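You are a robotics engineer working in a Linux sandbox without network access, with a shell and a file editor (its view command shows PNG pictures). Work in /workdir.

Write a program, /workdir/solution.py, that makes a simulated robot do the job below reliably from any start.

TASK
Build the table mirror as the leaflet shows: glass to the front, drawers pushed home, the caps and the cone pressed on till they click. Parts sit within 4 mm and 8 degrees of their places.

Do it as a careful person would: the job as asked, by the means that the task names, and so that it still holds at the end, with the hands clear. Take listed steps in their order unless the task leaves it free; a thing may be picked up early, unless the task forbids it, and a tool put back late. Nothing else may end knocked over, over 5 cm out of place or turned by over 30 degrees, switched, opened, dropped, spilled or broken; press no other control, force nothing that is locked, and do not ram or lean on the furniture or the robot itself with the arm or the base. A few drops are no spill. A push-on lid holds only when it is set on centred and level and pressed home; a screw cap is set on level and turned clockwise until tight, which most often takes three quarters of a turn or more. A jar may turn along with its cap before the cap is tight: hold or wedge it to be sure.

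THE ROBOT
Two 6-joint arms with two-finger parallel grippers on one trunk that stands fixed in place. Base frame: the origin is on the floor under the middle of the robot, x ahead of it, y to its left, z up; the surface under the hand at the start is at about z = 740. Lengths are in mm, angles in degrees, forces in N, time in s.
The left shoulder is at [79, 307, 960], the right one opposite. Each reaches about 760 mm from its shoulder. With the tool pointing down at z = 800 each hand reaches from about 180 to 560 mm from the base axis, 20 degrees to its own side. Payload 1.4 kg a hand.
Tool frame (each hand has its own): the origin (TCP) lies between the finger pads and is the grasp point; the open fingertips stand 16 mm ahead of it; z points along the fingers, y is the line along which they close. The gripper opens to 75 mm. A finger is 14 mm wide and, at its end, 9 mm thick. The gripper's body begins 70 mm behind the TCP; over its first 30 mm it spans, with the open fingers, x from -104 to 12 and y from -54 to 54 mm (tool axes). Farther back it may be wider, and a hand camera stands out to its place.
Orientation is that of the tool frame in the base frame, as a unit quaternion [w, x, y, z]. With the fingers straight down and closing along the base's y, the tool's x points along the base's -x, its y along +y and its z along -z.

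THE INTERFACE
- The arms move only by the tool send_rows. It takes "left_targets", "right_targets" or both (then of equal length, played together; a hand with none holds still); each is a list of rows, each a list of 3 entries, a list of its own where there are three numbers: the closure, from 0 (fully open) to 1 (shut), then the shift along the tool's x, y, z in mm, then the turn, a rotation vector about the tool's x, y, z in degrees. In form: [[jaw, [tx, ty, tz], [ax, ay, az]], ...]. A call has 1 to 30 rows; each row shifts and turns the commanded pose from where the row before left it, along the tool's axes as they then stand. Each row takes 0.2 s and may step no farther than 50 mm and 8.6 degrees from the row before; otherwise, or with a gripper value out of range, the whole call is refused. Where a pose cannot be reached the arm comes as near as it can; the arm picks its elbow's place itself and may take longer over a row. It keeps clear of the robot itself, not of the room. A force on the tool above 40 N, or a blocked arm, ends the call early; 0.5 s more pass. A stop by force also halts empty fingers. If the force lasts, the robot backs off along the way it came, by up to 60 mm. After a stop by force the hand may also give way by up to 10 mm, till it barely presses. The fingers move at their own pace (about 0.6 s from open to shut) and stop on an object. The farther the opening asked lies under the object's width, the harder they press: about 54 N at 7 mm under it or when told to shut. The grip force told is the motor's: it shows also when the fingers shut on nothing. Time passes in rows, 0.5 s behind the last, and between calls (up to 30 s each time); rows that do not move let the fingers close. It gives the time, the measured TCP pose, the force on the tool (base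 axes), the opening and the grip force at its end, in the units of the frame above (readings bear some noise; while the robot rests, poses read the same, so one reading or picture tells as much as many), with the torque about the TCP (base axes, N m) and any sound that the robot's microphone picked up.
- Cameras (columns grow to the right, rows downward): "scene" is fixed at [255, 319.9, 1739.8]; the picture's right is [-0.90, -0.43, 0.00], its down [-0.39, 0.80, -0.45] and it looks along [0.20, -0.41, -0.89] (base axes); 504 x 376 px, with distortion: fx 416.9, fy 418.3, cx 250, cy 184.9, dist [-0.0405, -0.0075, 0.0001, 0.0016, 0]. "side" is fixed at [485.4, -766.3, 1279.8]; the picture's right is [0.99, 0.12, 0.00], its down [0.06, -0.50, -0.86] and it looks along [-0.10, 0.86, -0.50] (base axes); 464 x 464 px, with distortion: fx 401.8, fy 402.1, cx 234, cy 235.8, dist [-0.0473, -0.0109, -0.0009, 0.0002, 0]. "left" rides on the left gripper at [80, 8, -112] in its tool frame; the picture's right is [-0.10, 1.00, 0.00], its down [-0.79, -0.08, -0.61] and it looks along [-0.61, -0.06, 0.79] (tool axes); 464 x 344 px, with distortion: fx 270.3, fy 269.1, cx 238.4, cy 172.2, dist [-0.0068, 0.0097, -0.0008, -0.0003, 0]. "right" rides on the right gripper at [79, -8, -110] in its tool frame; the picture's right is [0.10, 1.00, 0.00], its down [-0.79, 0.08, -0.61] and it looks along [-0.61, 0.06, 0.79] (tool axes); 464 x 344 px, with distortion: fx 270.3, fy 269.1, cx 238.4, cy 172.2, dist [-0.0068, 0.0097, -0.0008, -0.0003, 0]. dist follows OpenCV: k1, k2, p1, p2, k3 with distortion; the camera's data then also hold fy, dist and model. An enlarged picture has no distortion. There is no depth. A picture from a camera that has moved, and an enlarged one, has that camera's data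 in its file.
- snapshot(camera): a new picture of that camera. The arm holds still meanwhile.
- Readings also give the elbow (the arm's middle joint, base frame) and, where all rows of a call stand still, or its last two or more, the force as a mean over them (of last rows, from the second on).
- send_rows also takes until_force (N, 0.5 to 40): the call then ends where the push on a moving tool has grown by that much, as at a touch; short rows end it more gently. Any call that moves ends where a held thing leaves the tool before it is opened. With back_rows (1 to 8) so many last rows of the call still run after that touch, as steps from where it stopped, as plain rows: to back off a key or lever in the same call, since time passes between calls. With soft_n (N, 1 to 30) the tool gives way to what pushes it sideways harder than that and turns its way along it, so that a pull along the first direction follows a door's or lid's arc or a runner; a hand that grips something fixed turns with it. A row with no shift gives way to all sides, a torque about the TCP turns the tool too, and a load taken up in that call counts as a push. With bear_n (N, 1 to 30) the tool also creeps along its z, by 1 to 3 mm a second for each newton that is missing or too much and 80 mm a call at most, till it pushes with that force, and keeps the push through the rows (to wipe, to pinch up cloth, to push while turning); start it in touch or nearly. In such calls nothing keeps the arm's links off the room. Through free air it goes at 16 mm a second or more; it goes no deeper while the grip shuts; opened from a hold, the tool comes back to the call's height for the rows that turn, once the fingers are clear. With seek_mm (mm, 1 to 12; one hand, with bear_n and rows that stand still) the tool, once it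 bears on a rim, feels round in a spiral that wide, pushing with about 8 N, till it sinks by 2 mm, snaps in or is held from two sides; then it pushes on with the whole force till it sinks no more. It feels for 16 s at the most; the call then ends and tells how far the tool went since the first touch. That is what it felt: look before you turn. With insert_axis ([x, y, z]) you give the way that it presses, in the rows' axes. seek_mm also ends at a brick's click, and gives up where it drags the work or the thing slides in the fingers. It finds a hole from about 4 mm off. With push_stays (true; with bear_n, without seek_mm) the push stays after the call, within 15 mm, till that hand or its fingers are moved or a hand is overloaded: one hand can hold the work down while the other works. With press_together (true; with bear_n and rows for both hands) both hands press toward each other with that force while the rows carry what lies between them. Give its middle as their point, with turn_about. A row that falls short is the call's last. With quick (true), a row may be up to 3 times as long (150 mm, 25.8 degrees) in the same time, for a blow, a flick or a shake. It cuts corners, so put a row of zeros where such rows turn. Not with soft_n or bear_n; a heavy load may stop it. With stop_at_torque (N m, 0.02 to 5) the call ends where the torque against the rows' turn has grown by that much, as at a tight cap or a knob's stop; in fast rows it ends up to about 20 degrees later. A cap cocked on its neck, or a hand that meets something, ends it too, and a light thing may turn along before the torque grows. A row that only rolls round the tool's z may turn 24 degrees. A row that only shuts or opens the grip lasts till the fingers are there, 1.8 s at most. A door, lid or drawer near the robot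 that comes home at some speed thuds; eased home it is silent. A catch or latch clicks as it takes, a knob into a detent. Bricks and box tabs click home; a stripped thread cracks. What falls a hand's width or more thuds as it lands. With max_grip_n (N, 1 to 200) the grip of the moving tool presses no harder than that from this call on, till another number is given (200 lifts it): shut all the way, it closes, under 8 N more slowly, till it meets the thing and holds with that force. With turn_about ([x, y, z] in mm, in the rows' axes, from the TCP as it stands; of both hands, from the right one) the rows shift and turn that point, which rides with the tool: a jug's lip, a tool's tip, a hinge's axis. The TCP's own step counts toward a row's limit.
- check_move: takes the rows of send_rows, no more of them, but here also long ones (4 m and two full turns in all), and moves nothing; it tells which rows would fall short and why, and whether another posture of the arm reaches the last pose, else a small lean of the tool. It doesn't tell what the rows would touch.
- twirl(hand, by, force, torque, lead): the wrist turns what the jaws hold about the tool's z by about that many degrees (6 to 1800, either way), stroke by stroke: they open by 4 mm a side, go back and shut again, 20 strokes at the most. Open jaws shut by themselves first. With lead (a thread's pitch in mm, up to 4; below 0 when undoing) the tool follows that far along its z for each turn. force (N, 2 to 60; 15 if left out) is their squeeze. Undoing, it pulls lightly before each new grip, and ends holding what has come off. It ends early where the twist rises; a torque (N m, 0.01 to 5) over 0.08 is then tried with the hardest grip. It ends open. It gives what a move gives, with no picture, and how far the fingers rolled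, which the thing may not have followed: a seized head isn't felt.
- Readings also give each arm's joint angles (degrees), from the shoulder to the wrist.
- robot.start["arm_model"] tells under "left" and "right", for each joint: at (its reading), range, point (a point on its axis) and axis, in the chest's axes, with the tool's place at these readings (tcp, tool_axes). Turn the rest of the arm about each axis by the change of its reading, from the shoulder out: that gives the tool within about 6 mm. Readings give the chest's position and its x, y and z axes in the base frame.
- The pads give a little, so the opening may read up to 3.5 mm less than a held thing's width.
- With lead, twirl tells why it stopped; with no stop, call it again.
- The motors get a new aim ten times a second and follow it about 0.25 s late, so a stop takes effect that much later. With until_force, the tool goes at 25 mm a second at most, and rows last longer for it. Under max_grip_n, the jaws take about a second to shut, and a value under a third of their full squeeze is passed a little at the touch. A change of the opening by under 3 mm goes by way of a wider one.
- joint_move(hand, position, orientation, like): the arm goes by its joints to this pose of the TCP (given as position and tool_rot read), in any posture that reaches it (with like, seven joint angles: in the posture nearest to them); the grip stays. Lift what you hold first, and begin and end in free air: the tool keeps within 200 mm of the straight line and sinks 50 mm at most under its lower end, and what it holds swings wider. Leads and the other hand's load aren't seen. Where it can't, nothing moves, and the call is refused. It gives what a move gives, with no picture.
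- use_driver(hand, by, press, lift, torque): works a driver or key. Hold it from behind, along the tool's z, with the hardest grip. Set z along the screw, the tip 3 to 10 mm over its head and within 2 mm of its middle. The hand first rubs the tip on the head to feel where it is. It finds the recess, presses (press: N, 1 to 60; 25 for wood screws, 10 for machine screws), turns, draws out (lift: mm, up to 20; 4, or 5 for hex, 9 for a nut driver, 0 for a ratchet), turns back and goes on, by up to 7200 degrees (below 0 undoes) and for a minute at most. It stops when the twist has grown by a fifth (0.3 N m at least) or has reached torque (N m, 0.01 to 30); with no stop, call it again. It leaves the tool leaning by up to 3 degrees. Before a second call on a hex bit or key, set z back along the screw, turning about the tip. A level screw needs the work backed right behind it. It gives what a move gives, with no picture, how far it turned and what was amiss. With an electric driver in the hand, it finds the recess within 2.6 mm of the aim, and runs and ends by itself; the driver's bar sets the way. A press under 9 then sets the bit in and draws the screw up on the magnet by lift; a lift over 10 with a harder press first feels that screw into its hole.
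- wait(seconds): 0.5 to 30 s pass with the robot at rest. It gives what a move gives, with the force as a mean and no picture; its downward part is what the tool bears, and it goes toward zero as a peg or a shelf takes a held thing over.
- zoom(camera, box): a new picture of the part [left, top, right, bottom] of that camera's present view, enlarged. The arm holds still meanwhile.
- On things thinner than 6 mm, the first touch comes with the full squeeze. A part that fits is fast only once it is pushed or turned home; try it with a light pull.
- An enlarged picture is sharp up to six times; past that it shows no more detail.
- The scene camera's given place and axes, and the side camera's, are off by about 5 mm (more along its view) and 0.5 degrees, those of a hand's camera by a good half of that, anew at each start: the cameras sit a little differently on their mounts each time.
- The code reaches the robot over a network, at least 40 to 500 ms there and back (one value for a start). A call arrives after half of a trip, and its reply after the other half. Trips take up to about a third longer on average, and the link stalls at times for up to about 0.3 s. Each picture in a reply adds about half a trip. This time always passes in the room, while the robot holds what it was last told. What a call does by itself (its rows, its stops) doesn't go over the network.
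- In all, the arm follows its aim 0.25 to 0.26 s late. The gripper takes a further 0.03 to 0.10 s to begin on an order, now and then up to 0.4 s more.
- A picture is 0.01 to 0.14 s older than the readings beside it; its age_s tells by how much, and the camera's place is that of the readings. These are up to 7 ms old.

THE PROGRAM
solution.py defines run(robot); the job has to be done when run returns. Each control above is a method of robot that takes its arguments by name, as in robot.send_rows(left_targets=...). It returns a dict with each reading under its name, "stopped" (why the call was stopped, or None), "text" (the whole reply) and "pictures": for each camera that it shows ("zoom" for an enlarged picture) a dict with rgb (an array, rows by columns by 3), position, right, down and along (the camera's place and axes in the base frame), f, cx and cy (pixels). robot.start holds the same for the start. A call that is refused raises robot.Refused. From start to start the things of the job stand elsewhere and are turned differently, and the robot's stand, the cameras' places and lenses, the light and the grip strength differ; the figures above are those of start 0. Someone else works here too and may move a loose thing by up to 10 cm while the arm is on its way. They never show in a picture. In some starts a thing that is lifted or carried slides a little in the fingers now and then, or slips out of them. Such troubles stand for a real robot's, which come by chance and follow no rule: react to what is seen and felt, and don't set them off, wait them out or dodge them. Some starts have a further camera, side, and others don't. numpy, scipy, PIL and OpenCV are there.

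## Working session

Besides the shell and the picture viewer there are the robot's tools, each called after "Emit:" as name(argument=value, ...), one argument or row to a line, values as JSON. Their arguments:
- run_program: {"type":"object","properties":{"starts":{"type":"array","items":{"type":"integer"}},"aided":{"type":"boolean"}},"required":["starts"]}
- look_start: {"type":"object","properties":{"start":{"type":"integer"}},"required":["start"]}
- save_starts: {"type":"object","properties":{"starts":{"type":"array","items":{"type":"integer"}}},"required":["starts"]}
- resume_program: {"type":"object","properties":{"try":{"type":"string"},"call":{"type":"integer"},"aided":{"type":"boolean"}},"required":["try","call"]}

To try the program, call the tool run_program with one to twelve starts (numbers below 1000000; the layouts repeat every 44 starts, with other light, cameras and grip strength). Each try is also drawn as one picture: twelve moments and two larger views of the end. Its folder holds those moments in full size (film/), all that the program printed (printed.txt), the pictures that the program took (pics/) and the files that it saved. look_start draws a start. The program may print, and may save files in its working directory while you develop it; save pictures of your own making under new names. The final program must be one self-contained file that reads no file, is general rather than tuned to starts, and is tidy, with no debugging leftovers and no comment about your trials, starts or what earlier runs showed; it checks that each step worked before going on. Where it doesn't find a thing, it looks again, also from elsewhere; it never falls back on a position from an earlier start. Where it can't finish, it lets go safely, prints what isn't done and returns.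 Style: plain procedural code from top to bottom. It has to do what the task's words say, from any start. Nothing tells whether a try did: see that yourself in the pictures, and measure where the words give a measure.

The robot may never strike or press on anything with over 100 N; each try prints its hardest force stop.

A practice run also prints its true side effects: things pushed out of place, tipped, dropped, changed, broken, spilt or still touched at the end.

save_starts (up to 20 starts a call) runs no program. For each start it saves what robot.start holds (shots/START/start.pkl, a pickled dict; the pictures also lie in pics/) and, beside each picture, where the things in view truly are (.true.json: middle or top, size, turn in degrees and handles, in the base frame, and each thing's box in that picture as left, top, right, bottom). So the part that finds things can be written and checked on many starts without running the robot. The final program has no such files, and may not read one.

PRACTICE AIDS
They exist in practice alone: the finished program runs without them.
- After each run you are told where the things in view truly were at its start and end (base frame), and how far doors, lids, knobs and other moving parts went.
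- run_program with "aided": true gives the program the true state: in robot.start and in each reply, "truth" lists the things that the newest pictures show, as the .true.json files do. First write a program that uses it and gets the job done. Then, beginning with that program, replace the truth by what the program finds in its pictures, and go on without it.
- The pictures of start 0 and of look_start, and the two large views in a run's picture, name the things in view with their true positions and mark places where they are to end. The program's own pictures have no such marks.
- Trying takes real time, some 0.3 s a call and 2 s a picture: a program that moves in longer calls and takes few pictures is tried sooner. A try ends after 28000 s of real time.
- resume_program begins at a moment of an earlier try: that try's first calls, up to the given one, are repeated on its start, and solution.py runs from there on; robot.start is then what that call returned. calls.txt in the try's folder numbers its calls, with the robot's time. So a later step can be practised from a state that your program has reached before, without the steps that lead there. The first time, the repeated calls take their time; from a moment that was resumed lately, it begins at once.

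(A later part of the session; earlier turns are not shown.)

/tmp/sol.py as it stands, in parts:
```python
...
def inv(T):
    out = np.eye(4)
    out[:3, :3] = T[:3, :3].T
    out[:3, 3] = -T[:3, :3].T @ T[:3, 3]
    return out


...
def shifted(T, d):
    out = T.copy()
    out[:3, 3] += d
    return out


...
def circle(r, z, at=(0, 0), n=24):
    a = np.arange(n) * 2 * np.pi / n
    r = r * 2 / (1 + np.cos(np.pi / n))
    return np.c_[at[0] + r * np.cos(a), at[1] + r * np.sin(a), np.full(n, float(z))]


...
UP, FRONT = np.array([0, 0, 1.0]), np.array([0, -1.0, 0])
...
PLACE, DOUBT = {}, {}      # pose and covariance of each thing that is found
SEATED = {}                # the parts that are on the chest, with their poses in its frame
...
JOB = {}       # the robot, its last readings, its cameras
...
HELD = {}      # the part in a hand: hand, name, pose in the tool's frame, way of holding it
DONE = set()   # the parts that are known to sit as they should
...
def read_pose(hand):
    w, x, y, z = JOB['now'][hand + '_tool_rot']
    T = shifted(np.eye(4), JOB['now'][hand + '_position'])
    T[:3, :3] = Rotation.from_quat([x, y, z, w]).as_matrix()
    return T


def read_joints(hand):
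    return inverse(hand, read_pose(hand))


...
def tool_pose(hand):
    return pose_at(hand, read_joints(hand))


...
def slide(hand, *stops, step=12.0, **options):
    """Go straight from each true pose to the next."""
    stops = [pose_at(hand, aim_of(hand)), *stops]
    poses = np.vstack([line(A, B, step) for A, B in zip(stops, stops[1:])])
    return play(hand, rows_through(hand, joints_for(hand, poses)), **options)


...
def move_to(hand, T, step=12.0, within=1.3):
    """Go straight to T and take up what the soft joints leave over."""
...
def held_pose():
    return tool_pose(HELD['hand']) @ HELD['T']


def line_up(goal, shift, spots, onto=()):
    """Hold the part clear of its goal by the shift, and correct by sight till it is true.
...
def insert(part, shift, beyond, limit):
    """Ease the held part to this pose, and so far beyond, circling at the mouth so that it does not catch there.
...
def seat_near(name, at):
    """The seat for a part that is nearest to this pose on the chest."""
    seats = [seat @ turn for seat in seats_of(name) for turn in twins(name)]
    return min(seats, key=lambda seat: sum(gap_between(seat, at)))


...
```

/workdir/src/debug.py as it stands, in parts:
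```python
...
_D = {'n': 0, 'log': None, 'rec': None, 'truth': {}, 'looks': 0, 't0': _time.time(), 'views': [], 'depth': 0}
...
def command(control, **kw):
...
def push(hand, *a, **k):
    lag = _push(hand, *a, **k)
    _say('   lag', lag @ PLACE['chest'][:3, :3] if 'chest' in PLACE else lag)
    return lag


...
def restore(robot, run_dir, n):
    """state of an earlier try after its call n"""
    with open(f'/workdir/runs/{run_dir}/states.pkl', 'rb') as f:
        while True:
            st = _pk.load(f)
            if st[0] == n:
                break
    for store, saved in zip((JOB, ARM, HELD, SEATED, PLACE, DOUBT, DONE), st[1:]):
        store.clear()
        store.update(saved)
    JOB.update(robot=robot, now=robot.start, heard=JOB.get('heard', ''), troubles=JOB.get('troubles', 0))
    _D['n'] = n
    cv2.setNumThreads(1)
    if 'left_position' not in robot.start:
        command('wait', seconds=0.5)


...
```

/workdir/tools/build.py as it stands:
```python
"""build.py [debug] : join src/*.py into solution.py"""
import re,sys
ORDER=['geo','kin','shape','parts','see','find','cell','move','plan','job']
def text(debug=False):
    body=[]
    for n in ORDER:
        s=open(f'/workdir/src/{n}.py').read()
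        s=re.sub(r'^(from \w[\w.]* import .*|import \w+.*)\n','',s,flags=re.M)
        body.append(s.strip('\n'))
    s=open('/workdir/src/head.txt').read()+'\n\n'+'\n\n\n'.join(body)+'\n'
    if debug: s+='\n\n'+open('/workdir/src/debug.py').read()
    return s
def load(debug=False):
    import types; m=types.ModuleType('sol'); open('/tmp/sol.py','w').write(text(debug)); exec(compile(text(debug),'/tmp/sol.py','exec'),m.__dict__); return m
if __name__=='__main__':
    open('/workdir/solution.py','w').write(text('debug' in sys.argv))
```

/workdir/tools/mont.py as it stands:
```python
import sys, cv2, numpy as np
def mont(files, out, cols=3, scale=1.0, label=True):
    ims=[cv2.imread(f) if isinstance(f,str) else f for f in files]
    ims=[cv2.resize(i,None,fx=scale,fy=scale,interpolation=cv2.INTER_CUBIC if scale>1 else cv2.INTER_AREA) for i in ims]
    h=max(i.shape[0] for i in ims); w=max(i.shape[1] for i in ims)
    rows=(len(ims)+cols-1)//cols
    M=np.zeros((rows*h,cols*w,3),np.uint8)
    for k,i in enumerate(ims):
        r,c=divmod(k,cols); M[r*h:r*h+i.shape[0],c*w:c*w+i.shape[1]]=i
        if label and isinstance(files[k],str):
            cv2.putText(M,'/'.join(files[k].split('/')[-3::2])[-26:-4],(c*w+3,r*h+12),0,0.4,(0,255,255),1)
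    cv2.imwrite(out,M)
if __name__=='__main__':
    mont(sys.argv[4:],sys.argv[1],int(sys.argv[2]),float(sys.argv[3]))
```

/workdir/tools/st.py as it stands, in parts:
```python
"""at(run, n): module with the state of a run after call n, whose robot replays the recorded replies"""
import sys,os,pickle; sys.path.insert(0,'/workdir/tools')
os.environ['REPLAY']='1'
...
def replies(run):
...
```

View /workdir/v/a.png

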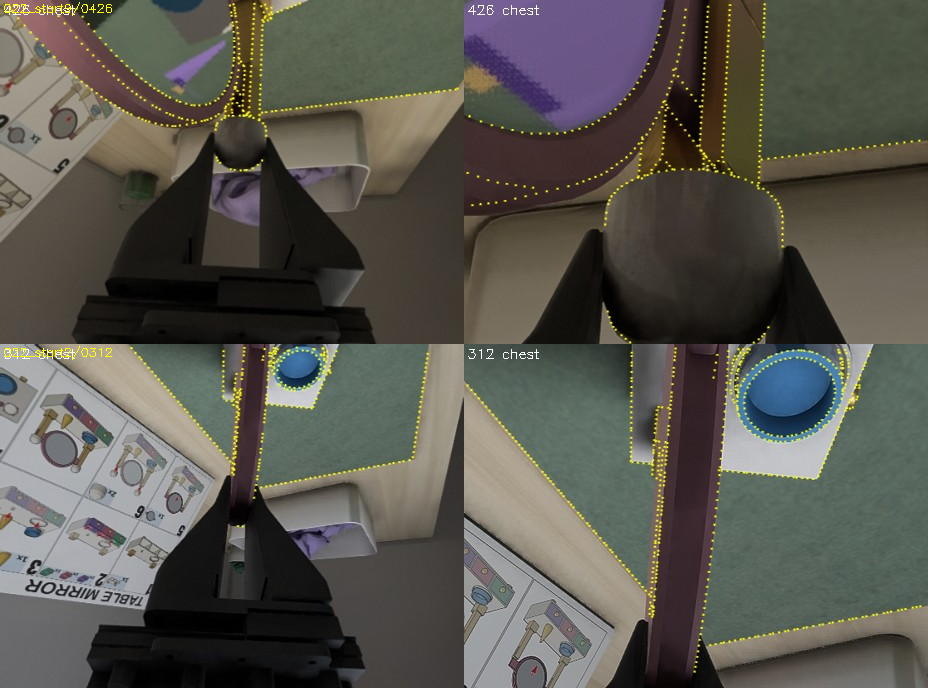

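```bash
cd /workdir && cat > hook.py <<'E'
def _run(robot):
    restore(robot,'022_start9',426)
    hand=HELD['hand']; C=PLACE['chest']; R=C[:3,:3]
    seat=seat_near('cap 1', inv(C)@held_pose())
    part=C@seat; T=part@inv(HELD['T'])
    print('q',read_joints(hand))
    def rep(tag,aim):
        tr=[t for t in _D['last'] if 'cap' in t['name']]; ch=[t for t in _D['last'] if 'chest' in t['name']]
        t=min(tr,key=lambda t:np.linalg.norm(t['centre']-held_pose()[:3,3]))
        print(tag,'aim',(aim-T)[:3,3]@R,'is',(tool_pose(hand)-T)[:3,3]@R,'F',np.array(JOB['now'][hand+'_force'])@R,'true',(np.array(t['centre'])-ch[0]['centre'])@R-(-74.1,26.5,125),JOB['heard'].split())
    for z in (13,11,10,9,8,7,6,5,4,3):
        aim=shifted(T,z*UP); push(hand,aim); rep(z,aim)
        if JOB['heard'].split(): return
    slide(hand,shifted(T,13*UP),step=3); rep('up',shifted(T,13*UP))
    move_to(hand,shifted(T,12*UP),3); rep('up',shifted(T,12*UP))
    axis=(-UP@read_pose(hand)[:3,:3]).tolist()
    r=command('send_rows',right_targets=[[1.0,[0,0,0],[0,0,0]]]*3,bear_n=6,seek_mm=4,insert_axis=axis)
    print(r['text'][:900]); rep('seek',T)
E
sed -i "s/^    JOB.update(robot=robot, now=robot.start, heard=JOB.get('heard', ''), troubles/    JOB.update(robot=robot, now=robot.start, heard='', troubles/" src/debug.py; python3 tools/build.py debug; ls -d runs/022_start9
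```

```text
runs/022_start9
```

Emit:
resume_program(
  try="022_start9",
  call=426,
  aided=true,
)

```text
start 9: the program ran to its end; ended at 734 s after 15 calls; force stops 0; side effects: post cap is still touched; picture: runs/023_start9/film.png
truly, at the start (base frame, mm): cream drawer chest middle [351.0, -9.0, 785.0], turned 177.0 degrees; green mini drawer middle [344.0, 250.0, 765.0], turned -91.0 degrees; pink mini drawer middle [494.0, 224.0, 765.0], turned 88.0 degrees; purple mini drawer middle [343.0, 160.0, 765.0], turned -91.0 degrees; gold mirror post middle [422.0, -171.0, 805.0], turned -91.0 degrees; gold mirror post middle [421.0, -251.0, 805.0], turned -91.0 degrees; round pink mirror middle [511.0, -212.0, 812.0], turned -91.0 degrees; blue earring dish middle [528.0, 140.0, 756.0], turned -14.0 degrees; white post cap middle [336.0, -152.0, 759.0], turned -158.0 degrees; white post cap middle [321.0, -205.0, 759.0], turned -91.0 degrees; yellow ring cone middle [321.0, -265.0, 773.0], turned -91.0 degrees; wooden parts stand middle [466.0, -211.0, 781.0], turned -91.0 degrees; green felt board middle [413.0, -6.0, 744.0], turned -91.0 degrees; folded lilac t-shirt middle [469.0, -534.0, 769.0], turned -89.0 degrees; folded lilac t-shirt middle [486.0, -529.0, 749.0], turned -91.0 degrees
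truly, at the end (base frame, mm): cream drawer chest middle [464.0, -1.0, 785.0], turned -80.0 degrees; green mini drawer middle [446.0, 61.0, 777.0], turned -82.0 degrees; pink mini drawer middle [454.0, -3.0, 777.0], turned -79.0 degrees; purple mini drawer middle [467.0, -66.0, 777.0], turned -79.0 degrees; gold mirror post middle [478.0, 77.0, 854.0], turned -80.0 degrees; gold mirror post middle [502.0, -70.0, 853.0], turned -81.0 degrees; round pink mirror middle [574.0, 14.0, 752.0], turned -99.0 degrees; blue earring dish middle [438.0, 35.0, 808.0], turned -19.0 degrees; white post cap middle [529.0, -103.0, 760.0], turned 129.0 degrees; white post cap middle [489.0, 99.0, 907.0], turned 16.0 degrees; yellow ring cone middle [450.0, -54.0, 825.0], turned -171.0 degrees; green felt board middle [414.0, -6.0, 744.0], turned -91.0 degrees; table mirror leaflet middle [748.0, 11.0, 873.0], turned -105.0 degrees; wooden parts stand middle [467.0, -211.0, 781.0], turned -91.0 degrees; lilac t-shirt middle [547.0, 448.0, 788.0]; white washing basket middle [525.0, 440.0, 785.0], turned -180.0 degrees
q [ 39.7  42.8  55.   45.9  73.2 -23.9]
13 aim [ 0.1 -0.1 13. ] is [-1.1  0.1 14.6] F [ 2.  -2.4 -0.4] true [-11.1   6.1  16.2] []
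11 aim [ 0.1 -0.1 11. ] is [-1.4  0.6 13.1] F [0.5 0.3 0.7] true [-11.9   7.2  14.2] []
10 aim [ 0.1 -0.1 10. ] is [-0.6  0.  11.1] F [-1.6  4.2  0.2] true [-11.2   6.1  11.2] []
9 aim [ 0.1 -0.1  9. ] is [-0.7 -1.1  9.1] F [-1.3  2.2  0.8] true [-10.3   4.9  10.1] []
8 aim [ 0.1 -0.   8. ] is [-0.9 -0.9  8.9] F [ 0.2 -1.2 -0. ] true [-11.3   5.1  10.1] []
7 aim [ 0.1 -0.   7. ] is [-1.5  0.9  8.8] F [-2.2  2.3  2.6] true [-12.    7.2   9.2] []
6 aim [ 0.1 -0.   6. ] is [-2.3  2.2  8. ] F [-0.4  2.4  3.3] true [-12.8   8.4   9.2] []
5 aim [ 0.1 -0.   5. ] is [-2.3  2.1  8. ] F [-1.3  1.7  3.9] true [-12.8   8.4   9.2] []
4 aim [ 0. -0.  4.] is [-2.4  2.7  7.7] F [-2.2  1.8  5.7] true [-13.7   9.5   9.2] []
3 aim [ 0. -0.  3.] is [-3.   2.8  7.2] F [-0.4  1.7  5.9] true [-13.7   9.5   9.2] []
up aim [ 0.1 -0.1 13. ] is [-1.   0.3 14.6] F [ 2.7 -2.9 -0.9] true [-12.1   6.2  16.2] []
up aim [ 0.1 -0.1 12. ] is [ 1.3 -0.6 10.1] F [-1.4  4.4 -0.2] true [-10.3   4.9  10.1] []
clock: 733.7
left_position: [154.0, 366.1, 997.4]
left_tool_rot: [0.003, -0.302, 0.953, 0.002]
left_force: [-1.1, -0.8, 0.1]
left_mean force: [0.09, -0.14, -0.15]
left_moment: [-0.01, 0.02, -0.01]
left_finger_gap: 74.7
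left_gripper_force: 0.0
left_joint angles: [-35.1, -25.1, 0.0, 120.0, 84.8, 90.1, 0.0]
left_elbow: [-14.4, 246.4, 1198.7]
right_position: [481.9, 89.6, 924.5]
right_tool_rot: [0.272, -0.541, 0.778, 0.17]
right_force: [-0.7, -0.4, -0.5]
right_mean force: [1.75, 1.46, 4.56]
right_moment: [-0.01, 0.03, 0.01]
right_finger_gap: 24.6
right_gripper_force: 30.4
right_joint angles: [39.9, 49.3, 0.0, 51.7, 44.7, 74.0, -24.8]
right_elbow: [228.1, -159.9, 1132.8]
right joints allow a turn about the tool's z of: [140.0, -90.0]
the right tool went since the first touch: [2.8, 3.3, -8.5]
chest position: [0.0, -0.0, 960.0]
chest axes: [[1.0, 0.0, 0.0], [0.0, 1.0, 0.0], [0.0, 0.0, 1.0]]
st
seek aim [0. 0. 0.] is [-4.5  5.8 -1.2] F [ 0.3 -0.8 -0.5] true [-19.2  13.5  -1.7] []
```

```bash
cd /workdir && cat > hook.py <<'E'
def _run(robot):
    restore(robot,'022_start9',426)
    hand=HELD['hand']
    for n in ('mirror','cap 2'):
        SEATED.pop(n); PLACE.pop(n); DONE.discard(n)
    seat=seat_near('cap 1', inv(PLACE['chest'])@held_pose())
    slide(hand,shifted(tool_pose(hand),10*UP),step=4)
    line_up(lambda: PLACE['chest']@seat, 16*UP, circle(13,0,n=8), ['chest','post 1','post 2'])
    C=PLACE['chest']; R=C[:3,:3]
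    part=C@seat; T=part@inv(HELD['T'])
    print('q',read_joints(hand))
    def rep(tag,aim):
        tr=[t for t in _D['last'] if 'cap' in t['name']]; ch=[t for t in _D['last'] if 'post' in t['name'] and 'cap' not in t['name']]
        t=min(tr,key=lambda t:np.linalg.norm(t['centre']-held_pose()[:3,3])); p=min(ch,key=lambda t:np.linalg.norm(t['centre']-held_pose()[:3,3]))
        print(tag,'aim',(aim-T)[:3,3]@R,'is',(tool_pose(hand)-T)[:3,3]@R,'F',np.array(JOB['now'][hand+'_force'])@R,'true',(np.array(t['centre'])-p['centre'])@R-(0,0,57),JOB['heard'].split())
    for z in (13,11,10,9,8,7,6,5,4,3):
        aim=shifted(T,z*UP); push(hand,aim); rep(z,aim)
        if JOB['heard'].split(): return
    slide(hand,shifted(T,13*UP),step=3); rep('up',shifted(T,13*UP))
    move_to(hand,shifted(T,12*UP),3); rep('up',shifted(T,12*UP))
    axis=(-UP@read_pose(hand)[:3,:3]).tolist()
    r=command('send_rows',right_targets=[[1.0,[0,0,0],[0,0,0]]]*3,bear_n=6,seek_mm=4,insert_axis=axis)
    print({k:v for k,v in r.items() if 'went' in k or k in ('stopped','heard','clock')}); rep('seek',T)
E
```

```text
(no output)
```

Emit:
resume_program(
  try="022_start9",
  call=426,
  aided=true,
)

```text
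start 9: the program ran to its end; ended at 745 s after 29 calls; force stops 0; side effects: post cap is still touched; picture: runs/024_start9/film.png
truly, at the start (base frame, mm): cream drawer chest middle [351.0, -9.0, 785.0], turned 177.0 degrees; green mini drawer middle [344.0, 250.0, 765.0], turned -91.0 degrees; pink mini drawer middle [494.0, 224.0, 765.0], turned 88.0 degrees; purple mini drawer middle [343.0, 160.0, 765.0], turned -91.0 degrees; gold mirror post middle [422.0, -171.0, 805.0], turned -91.0 degrees; gold mirror post middle [421.0, -251.0, 805.0], turned -91.0 degrees; round pink mirror middle [511.0, -212.0, 812.0], turned -91.0 degrees; blue earring dish middle [528.0, 140.0, 756.0], turned -14.0 degrees; white post cap middle [336.0, -152.0, 759.0], turned -158.0 degrees; white post cap middle [321.0, -205.0, 759.0], turned -91.0 degrees; yellow ring cone middle [321.0, -265.0, 773.0], turned -91.0 degrees; wooden parts stand middle [466.0, -211.0, 781.0], turned -91.0 degrees; green felt board middle [413.0, -6.0, 744.0], turned -91.0 degrees; folded lilac t-shirt middle [469.0, -534.0, 769.0], turned -89.0 degrees; folded lilac t-shirt middle [486.0, -529.0, 749.0], turned -91.0 degrees
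truly, at the end (base frame, mm): cream drawer chest middle [464.0, -1.0, 785.0], turned -80.0 degrees; green mini drawer middle [446.0, 61.0, 777.0], turned -82.0 degrees; pink mini drawer middle [454.0, -3.0, 777.0], turned -79.0 degrees; purple mini drawer middle [467.0, -66.0, 777.0], turned -79.0 degrees; gold mirror post middle [477.0, 78.0, 854.0], turned -80.0 degrees; gold mirror post middle [502.0, -70.0, 853.0], turned -81.0 degrees; round pink mirror middle [574.0, 14.0, 752.0], turned -99.0 degrees; blue earring dish middle [438.0, 35.0, 808.0], turned -19.0 degrees; white post cap middle [477.0, 80.0, 910.0], turned 23.0 degrees; yellow ring cone middle [450.0, -54.0, 825.0], turned -171.0 degrees; green felt board middle [414.0, -6.0, 744.0], turned -91.0 degrees; table mirror leaflet middle [748.0, 11.0, 873.0], turned -105.0 degrees; wooden parts stand middle [467.0, -211.0, 781.0], turned -91.0 degrees; white washing basket middle [525.0, 440.0, 785.0], turned -180.0 degrees; lilac t-shirt middle [547.0, 448.0, 788.0]
q [ 40.2  61.6  22.8  70.5  76.9 -26.4]
13 aim [ 0.1 -0.1 13. ] is [-1.   0.9 16.9] F [ 0.8 -2.  -1.7] true [-0.6 -1.5 14. ] []
11 aim [ 0.1 -0.1 11. ] is [-0.6  0.2 13.6] F [-0.9  1.7 -0.5] true [-0.7 -1.5 10. ] []
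10 aim [ 0.1 -0.1 10. ] is [-0.3  0.2 11.9] F [-1.9  1.9  0.4] true [-0.5 -0.5  9. ] []
9 aim [ 0.1 -0.1  9. ] is [-0.5 -0.3 11.4] F [-1.4  2.7  0.1] true [-0.5 -0.5  9. ] []
8 aim [ 0.1 -0.1  8. ] is [-0.3  0.2 10.8] F [-1.1  1.8  1.3] true [-0.5 -0.5  8. ] []
7 aim [ 0.1 -0.1  7. ] is [-0.6  0.3  9.5] F [-1.1  1.4  0.4] true [-1.3  0.7  7. ] []
6 aim [ 0.  -0.1  6. ] is [-0.6  0.3  9.7] F [-0.4  1.1  1. ] true [-1.3  0.7  7. ] []
5 aim [ 0.  -0.1  5. ] is [-0.9  0.2  8.9] F [-1.1  2.   1.2] true [-1.5 -0.3  6. ] []
4 aim [ 0. -0.  4.] is [-0.7  0.8  9.1] F [-1.2  2.6  3.1] true [-2.3  0.8  7. ] []
3 aim [ 0. -0.  3.] is [-0.4  0.4  7.4] F [-0.9  2.   0.5] true [-0.4  0.5  5. ] []
up aim [ 0.1 -0.1 13. ] is [-1.   1.3 17.5] F [ 1.1 -3.  -0.1] true [-1.3  0.6 15. ] []
up aim [ 0.1 -0.1 12. ] is [ 0.  -1.  12.2] F [-0.4  0.1 -0.9] true [ 0.5 -0.7 10. ] []
{'stopped': 'stopped in row 3 (right hand): it sank and bears again, or is held from two sides; the commanded pose is now the measured one', 'clock': 745.3, 'the right tool went since the first touch': [-1.3, 2.4, -0.8], 'heard': 'snap'}
seek aim [0. 0. 0.] is [-2.2 -2.8  1.2] F [ 0.7 -0.6  1.6] true [-1.6 -0.2 -1. ] ['snap']
```

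```bash
cd /workdir && cat > /tmp/a.py <<'E'
import sys; sys.path.insert(0,'/workdir/tools')
from st import *
R=replies('022_start9')
for n in (427,444,461,472,483,500,511,522,550,561,572,586,597,614,641,655,666,667,668,669,670):
  for k in (n-1,n):
    tr=R[k][2].get('truth') or []
    ch=[t for t in tr if 'chest' in t['name']]
    caps=[t for t in tr if 'cap' in t['name'] and t['centre'][1]>0]; posts=[t for t in tr if 'mirror post' in t['name'] and t['centre'][1]>0]
    if not(ch and caps and posts): continue
    a=np.radians(-81); Rm=np.array([[np.cos(a),-np.sin(a),0],[np.sin(a),np.cos(a),0],[0,0,1]])
    r=R[k][2]
    print(k,((np.array(caps[0]['centre'])-posts[0]['centre'])@Rm-(0,0,57)).round(1),'tilt',caps[0]['tilt'],'post',posts[0]['centre'],posts[0]['tilt'],r.get('right_joint angles',''),r.get('heard',''))
E
OMP_NUM_THREADS=1 python3 /tmp/a.py; grep -n "cap" runs/022_start9/debug.txt | tail -8 | cut -c1-150
```

```text
426 [-1.8  1.3 11. ] tilt 1 post [476.0, 76.0, 853.0] 0  
427 [-3.3  4.6  8. ] tilt 2 post [477.0, 77.0, 853.0] 1 [40.0, 50.0, 0.0, 47.7, 49.2, 74.1, -25.3] 
443 [-4.8  1.8 12. ] tilt 1 post [476.0, 76.0, 853.0] 0  
444 [-4.2  5.7  8. ] tilt 2 post [477.0, 77.0, 853.0] 1 [40.0, 50.1, 0.0, 47.7, 48.8, 74.2, -24.9] 
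460 [-1.7  2.3 12. ] tilt 0 post [476.0, 76.0, 853.0] 0  
461 [-4.3  4.7  8. ] tilt 1 post [477.0, 77.0, 853.0] 1 [40.0, 49.4, 0.0, 49.2, 47.8, 74.1, -24.7] 
471 [-5.6  2.9  8. ] tilt 2 post [476.0, 76.0, 853.0] 0  
472 [-7.1  6.2  8. ] tilt 0 post [477.0, 77.0, 853.0] 2 [39.9, 49.2, 0.0, 49.8, 46.5, 73.6, -23.8] 
482 [-4.   0.6 11. ] tilt 2 post [476.0, 76.0, 853.0] 0  
483 [-4.5  3.7  8. ] tilt 0 post [477.0, 77.0, 853.0] 2 [39.7, 48.2, 0.0, 51.4, 46.1, 73.2, -23.8] 
499 [-1.3  4.3 10. ] tilt 2 post [476.0, 76.0, 853.0] 0  
500 [-5.1  5.9  8. ] tilt 1 post [477.0, 77.0, 853.0] 1 [39.9, 49.9, 0.0, 48.3, 48.1, 73.6, -24.0] 
510 [-2.1 -0.7  8. ] tilt 3 post [476.0, 76.0, 853.0] 0  
511 [-2.3  4.4  7. ] tilt 2 post [477.0, 77.0, 853.0] 1 [39.5, 48.4, 0.0, 51.1, 46.4, 73.4, -23.7] 
521 [-7.4  4.2  8. ] tilt 4 post [476.0, 76.0, 853.0] 0  
522 [-9.1  6.5  8. ] tilt 1 post [478.0, 77.0, 853.0] 2 [40.0, 49.4, 0.0, 49.7, 45.9, 73.5, -23.1] 
549 [-3.8  1.6 11. ] tilt 2 post [476.0, 76.0, 853.0] 0  
550 [-5.1  5.9  8. ] tilt 0 post [477.0, 77.0, 853.0] 1 [39.3, 47.5, 0.0, 53.3, 43.8, 71.9, -24.6] 
560 [-4.   0.6 11. ] tilt 2 post [476.0, 76.0, 853.0] 0  
561 [-5.3  4.9  8. ] tilt 0 post [477.0, 77.0, 853.0] 1 [39.3, 46.6, 0.0, 55.1, 42.4, 72.1, -23.9] 
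571 [-0.8  1.1 12. ] tilt 2 post [476.0, 76.0, 853.0] 0  
572 [-2.3  4.4  8. ] tilt 1 post [477.0, 77.0, 853.0] 1 [39.1, 46.2, 0.0, 55.7, 42.3, 72.1, -23.4] 
585 [-5.6  2.9 13. ] tilt 2 post [476.0, 76.0, 853.0] 0  
586 [-6.  7.  8.] tilt 0 post [477.0, 77.0, 853.0] 1 [39.3, 46.7, 0.0, 55.0, 42.0, 72.0, -23.2] 
596 [-4.   0.6 12. ] tilt 2 post [476.0, 76.0, 853.0] 0  
597 [-6.4  4.1  8. ] tilt 0 post [477.0, 77.0, 853.0] 2 [39.6, 46.0, 0.0, 56.3, 41.4, 72.3, -23.3] 
613 [-2.5  3.4 10. ] tilt 2 post [476.0, 76.0, 853.0] 0  
614 [-5.3  4.9  8. ] tilt 1 post [477.0, 77.0, 853.0] 1 [39.2, 46.8, 0.0, 54.9, 42.5, 71.6, -23.0] 
640 [-4.8  1.8  7. ] tilt 3 post [477.0, 77.0, 854.0] 1  
641 [-7.3  5.2  6. ] tilt 8 post [478.0, 78.0, 853.0] 3 [39.5, 47.9, 0.0, 53.2, 43.5, 71.6, -23.5] 
654 [-0.8  1.1 13. ] tilt 2 post [476.0, 76.0, 853.0] 0  
655 [-4.3  4.7  8. ] tilt 0 post [477.0, 77.0, 853.0] 2 [38.1, 38.5, 0.0, 72.8, 25.2, 68.6, -21.9] 
665 [ 0.  0. 10.] tilt 1 post [476.0, 76.0, 853.0] 0  
666 [ 1.  -0.2 14. ] tilt 1 post [476.0, 76.0, 853.0] 0 [37.4, 36.9, 0.0, 73.6, 26.6, 67.9, -22.0] 
666 [ 1.  -0.2 14. ] tilt 1 post [476.0, 76.0, 853.0] 0 [37.4, 36.9, 0.0, 73.6, 26.6, 67.9, -22.0] 
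667 [ 1.  -0.2 14. ] tilt 1 post [476.0, 76.0, 853.0] 0  
667 [ 1.  -0.2 14. ] tilt 1 post [476.0, 76.0, 853.0] 0  
668 [ 1.  -0.2 14. ] tilt 1 post [476.0, 76.0, 853.0] 0  
668 [ 1.  -0.2 14. ] tilt 1 post [476.0, 76.0, 853.0] 0  
669 [0.2 1.  2. ] tilt 0 post [477.0, 76.0, 853.0] 0 [37.7, 36.8, 0.0, 76.8, 22.5, 68.1, -21.9] 
669 [0.2 1.  2. ] tilt 0 post [477.0, 76.0, 853.0] 0 [37.7, 36.8, 0.0, 76.8, 22.5, 68.1, -21.9] 
670 [0.3 2.  1. ] tilt 1 post [477.0, 76.0, 854.0] 1 [37.6, 36.9, 0.0, 77.1, 21.7, 68.1, -21.9] 
964:[668]    held cap 1 slid [ 0.   0.1 -0.2 -0.1  0.1  0.1] inchest [-71.7  25.5 165.2] r[ -0.2   0.4 150.1] err [ 0.6  2.3 -0.4] ttilt 1
977:[674] WENT_IN cap 1 ['snap']
985:[679] MEASURE cap 1 True 0.65(0.76,0.79,120) off [ 1.4 -0.6  1.1] inchest [-73.3  26.3 151.5] r[  4.5  -1.6 149.9] err [ 1.6  1.3 -0.5] ttilt 0
999:[682] MEASURE cap 1 False 0.00(0.00,0.00,0) NONE
1000:[682] MEASURE cap 2 False 0.00(0.00,0.00,0) NONE
1005:[685] MEASURE cap 1 True 0.12(0.23,0.33,19) NONE
1006:[685] MEASURE cap 2 True 0.78(0.82,0.93,69) off [ 0.9 -0.   1.1] inchest [ 75.1  26.5 151.4] r[ -0.5  -0.4 165. ] err [-1.3 -1.2  1.9] ttilt 0
1010:[688] MEASURE cap 1 True 0.70(0.84,0.77,108) off [ 0.1 -0.   0.3] inchest [-74.2  26.3 150.6] r[  1.    1.3 150. ] err [ 0.3  0.6 -1. ] ttilt 0
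```

```bash
cd /workdir && for a in "3 190" "6 172" "10 122" "4 153"; do set -- $a; echo "== start $1"; grep -B9 -m1 "^\[$2\] TROUBLE" runs/022_start$1/debug.txt | sed 's/  */ /g' | cut -c1-170; done; for a in "5 77" "8 141" "8 162"; do set -- $a; grep -m1 "^\[$2\] TROUBLE" runs/021_start$1/debug.txt; done;  grep -h "slid MUCH" runs/02[12]*/debug.txt | sed 's/  */ /g; s/inchest.*//' | head -50
```

```text
== start 3
[185] l 2 d[ 1.3 -1.3 -7.6] p[319.8 155.8 766.5] F[-1. 0.6 0.7] gap 74.7 
[186] l 1 d[0. 0. 0.] {'max_grip_n': 40} p[320.6 155.3 766.8] F[ 0.2 -0.4 2.6] gap 57.2 
[187] l 3 d[-0.4 0.9 20.4] p[318.6 156.4 786.3] F[ 0. 0.3 -1.2] gap 57.2 
[187] PUT_DOWN t=464
[187] LINE_UP t=464
[188] l 13 d[13.7 34.5 62.9] p[352.5 179.3 849.3] F[-1.4 0.9 -1. ] gap 57.2 
[189] LOOK l None found fix [ 0. 0.5 -0.3] m 139/151 0.67(0.80,0.77,282) 0.67(0.81,0.77,282)
[189] held purple drawer slid [ 0.4 -0.2 0.2 0. 0.1 0. ] inchest [-131. -144.8 82.6] r[-0.7 0.1 60.7] err [-0.3 1.3 0.3] ttilt 0
[190] l 3 d[ -1.5 0.1 -57.1] p[348.9 179.2 793.4] F[1.2 0.7 0.6] gap 40.9 
[190] TROUBLE the purple drawer has left the fingers
== start 6
[166] purple drawer moved [ 0.3 -0.6 0.2 0. -0.4 0. ] inchest [-172.2 -146. 1.1] r[0. 0.2 0.4] err [ 0.6 -0.1 0.6] ttilt 0
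[167] l 8 d[ 23.2 -1.2 -55.7] {'until_force': 18} p[343.5 208.2 778.9] F[-0.2 0.8 0.9] gap 74.8 
[168] LOOK l purple drawer found fix [ 0.4 -1.5 0.8] m 478/565 0.62(0.76,0.73,212)
[168] purple drawer moved [ 0.2 -0.3 -0.4 -0.1 0.4 -0. ] inchest [-171.9 -145.8 0.9] r[-0.4 0.1 0.4] err [0.8 0.2 0.2] ttilt 0
[169] l 2 d[ 2.6 -1. -4.8] p[345.9 207.1 774.3] F[-1.7 -0.2 0.7] gap 74.8 
[170] l 1 d[0. 0. 0.] {'max_grip_n': 40} p[346.4 206.9 774.5] F[-0.8 -0.7 0. ] gap 57.6 
[171] l 3 d[-0.2 0.4 19.6] p[345.3 208.4 794.4] F[ 0. -0.2 -1.3] gap 57.6 
[171] LINE_UP t=424
[172] l 14 d[ -27.6 -239.4 50.7] p[336.9 127.2 844.6] F[-0.3 0.1 0.1] gap 12.6 {'stopped': 'stopped in row 8 (left hand): the held thing left the tool; the commanded pose
[172] TROUBLE the purple drawer has left the fingers
== start 10
[116] l 8 d[ 29.8 -1.8 -46.6] {'until_force': 18} p[381.9 226.2 777.1] F[0. 0.4 0.5] gap 74.7 
[117] LOOK l purple drawer found fix [ 0.6 -0.2 0.6] m 550/665 0.63(0.72,0.82,200)
[117] purple drawer moved [ 0.2 -0.1 -0.7 0. 0.8 -0. ] inchest [-171.1 -89.7 0.6] r[-1.3 -0.2 0.3] err [ 0.6 0.3 -0.3] ttilt 0
[118] l 2 d[ 4.3 -0.4 -6.7] p[387.2 224.7 771. ] F[-0.3 -0.3 0.5] gap 74.7 
[119] l 1 d[-0.9 1.1 -0.5] p[386. 226.2 770.6] F[ 1. -1.2 -1.1] gap 74.7 
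[120] l 1 d[0. 0. 0.] {'max_grip_n': 40} p[385.9 226.5 769.9] F[-1.6 -0.7 0.7] gap 57.4 
[121] l 3 d[ 0.6 -0.6 20.4] p[386.3 225.7 789.2] F[-0.2 0.7 -2.2] gap 57.4 
[121] LINE_UP t=278
[122] l 17 d[ -63.8 -234.3 55.7] p[373.3 172.9 866.1] F[ 2. -0.8 -0.8] gap 16.5 {'stopped': 'stopped in row 9 (left hand): the held thing left the tool; the commanded pos
[122] TROUBLE the purple drawer has left the fingers
== start 4
[147] MEASURE green drawer True 0.60(0.71,0.78,61) off [ 0.5 -2.7 -0. ] inchest [-63.2 -48.7 12.1] r[-0. 0. 0.4] err [ 0. 0.2 -0. ] ttilt 0
[148] l 8 d[37.2 -1.9 -1.3] p[442.5 108. 941.1] F[-1.2 0.9 0.3] gap 74.8 
[150] LOOK l chest found fix [-1.1 -1.1 0. ] m 1029/1375 0.64(0.75,0.80,351)
[150] chest moved [ 0.3 0.4 0.2 -0. -0.3 0. ] est [450.6 35.9 785. ] y-146.1 t0.5 true [440.0, 40.0, 785.0] y-146.0 t0
[150] MEASURE green drawer True 0.25(0.82,0.00,18) NONE
[151] l 15 d[-21. -64.8 -0.7] p[383.4 65.8 940.9] F[ 1.1 -0.9 1.5] gap 74.8 
[153] LOOK l chest found fix [ 1.1 1.3 -0.4] m 1024/1422 0.63(0.73,0.80,352)
[153] chest moved [-0.6 -0.4 0.1 0.1 0. 0.1] est [450. 35.5 785. ] y-146.1 t0.5 true [440.0, 40.0, 785.0] y-146.0 t0
[153] MEASURE green drawer True 0.64(0.75,0.80,58) off [ 0.3 -2.7 -0. ] inchest [-63.6 -48.7 12.1] r[0. 0. 0.3] err [-0.2 0.1 0.2] ttilt 0
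[153] TROUBLE not well seated: green drawer
[77] TROUBLE the pink drawer is not seen where it was
[141] TROUBLE not well seated: green drawer
[162] TROUBLE the pink drawer is not seen where it was
[64] held chest slid MUCH [ 1.2 -0.1 1.7 0.3 -4.2 -0.4] est [ 408.9 -145.8 863.5] y-128.3 t3.6 true [406.0, -146.0, 863.0] y-128.0 t4
[229] held dish slid MUCH [ 3.1 0.3 3. 0. -0.1 0.1] 
[212] held purple drawer slid MUCH [ 0.5 -0. 0.5 -0.4 4.2 -0.3] 
[373] held post 2 slid MUCH [-1.1 -0.3 0.1 -0.2 -2.8 -0.2] 
[432] held mirror slid MUCH [ 3.8 -0.5 -2. 1.4 1.4 0.5] 
[648] held cap 1 slid MUCH [-1.7 0. 0.4 -0.1 7.5 0.1] 
```

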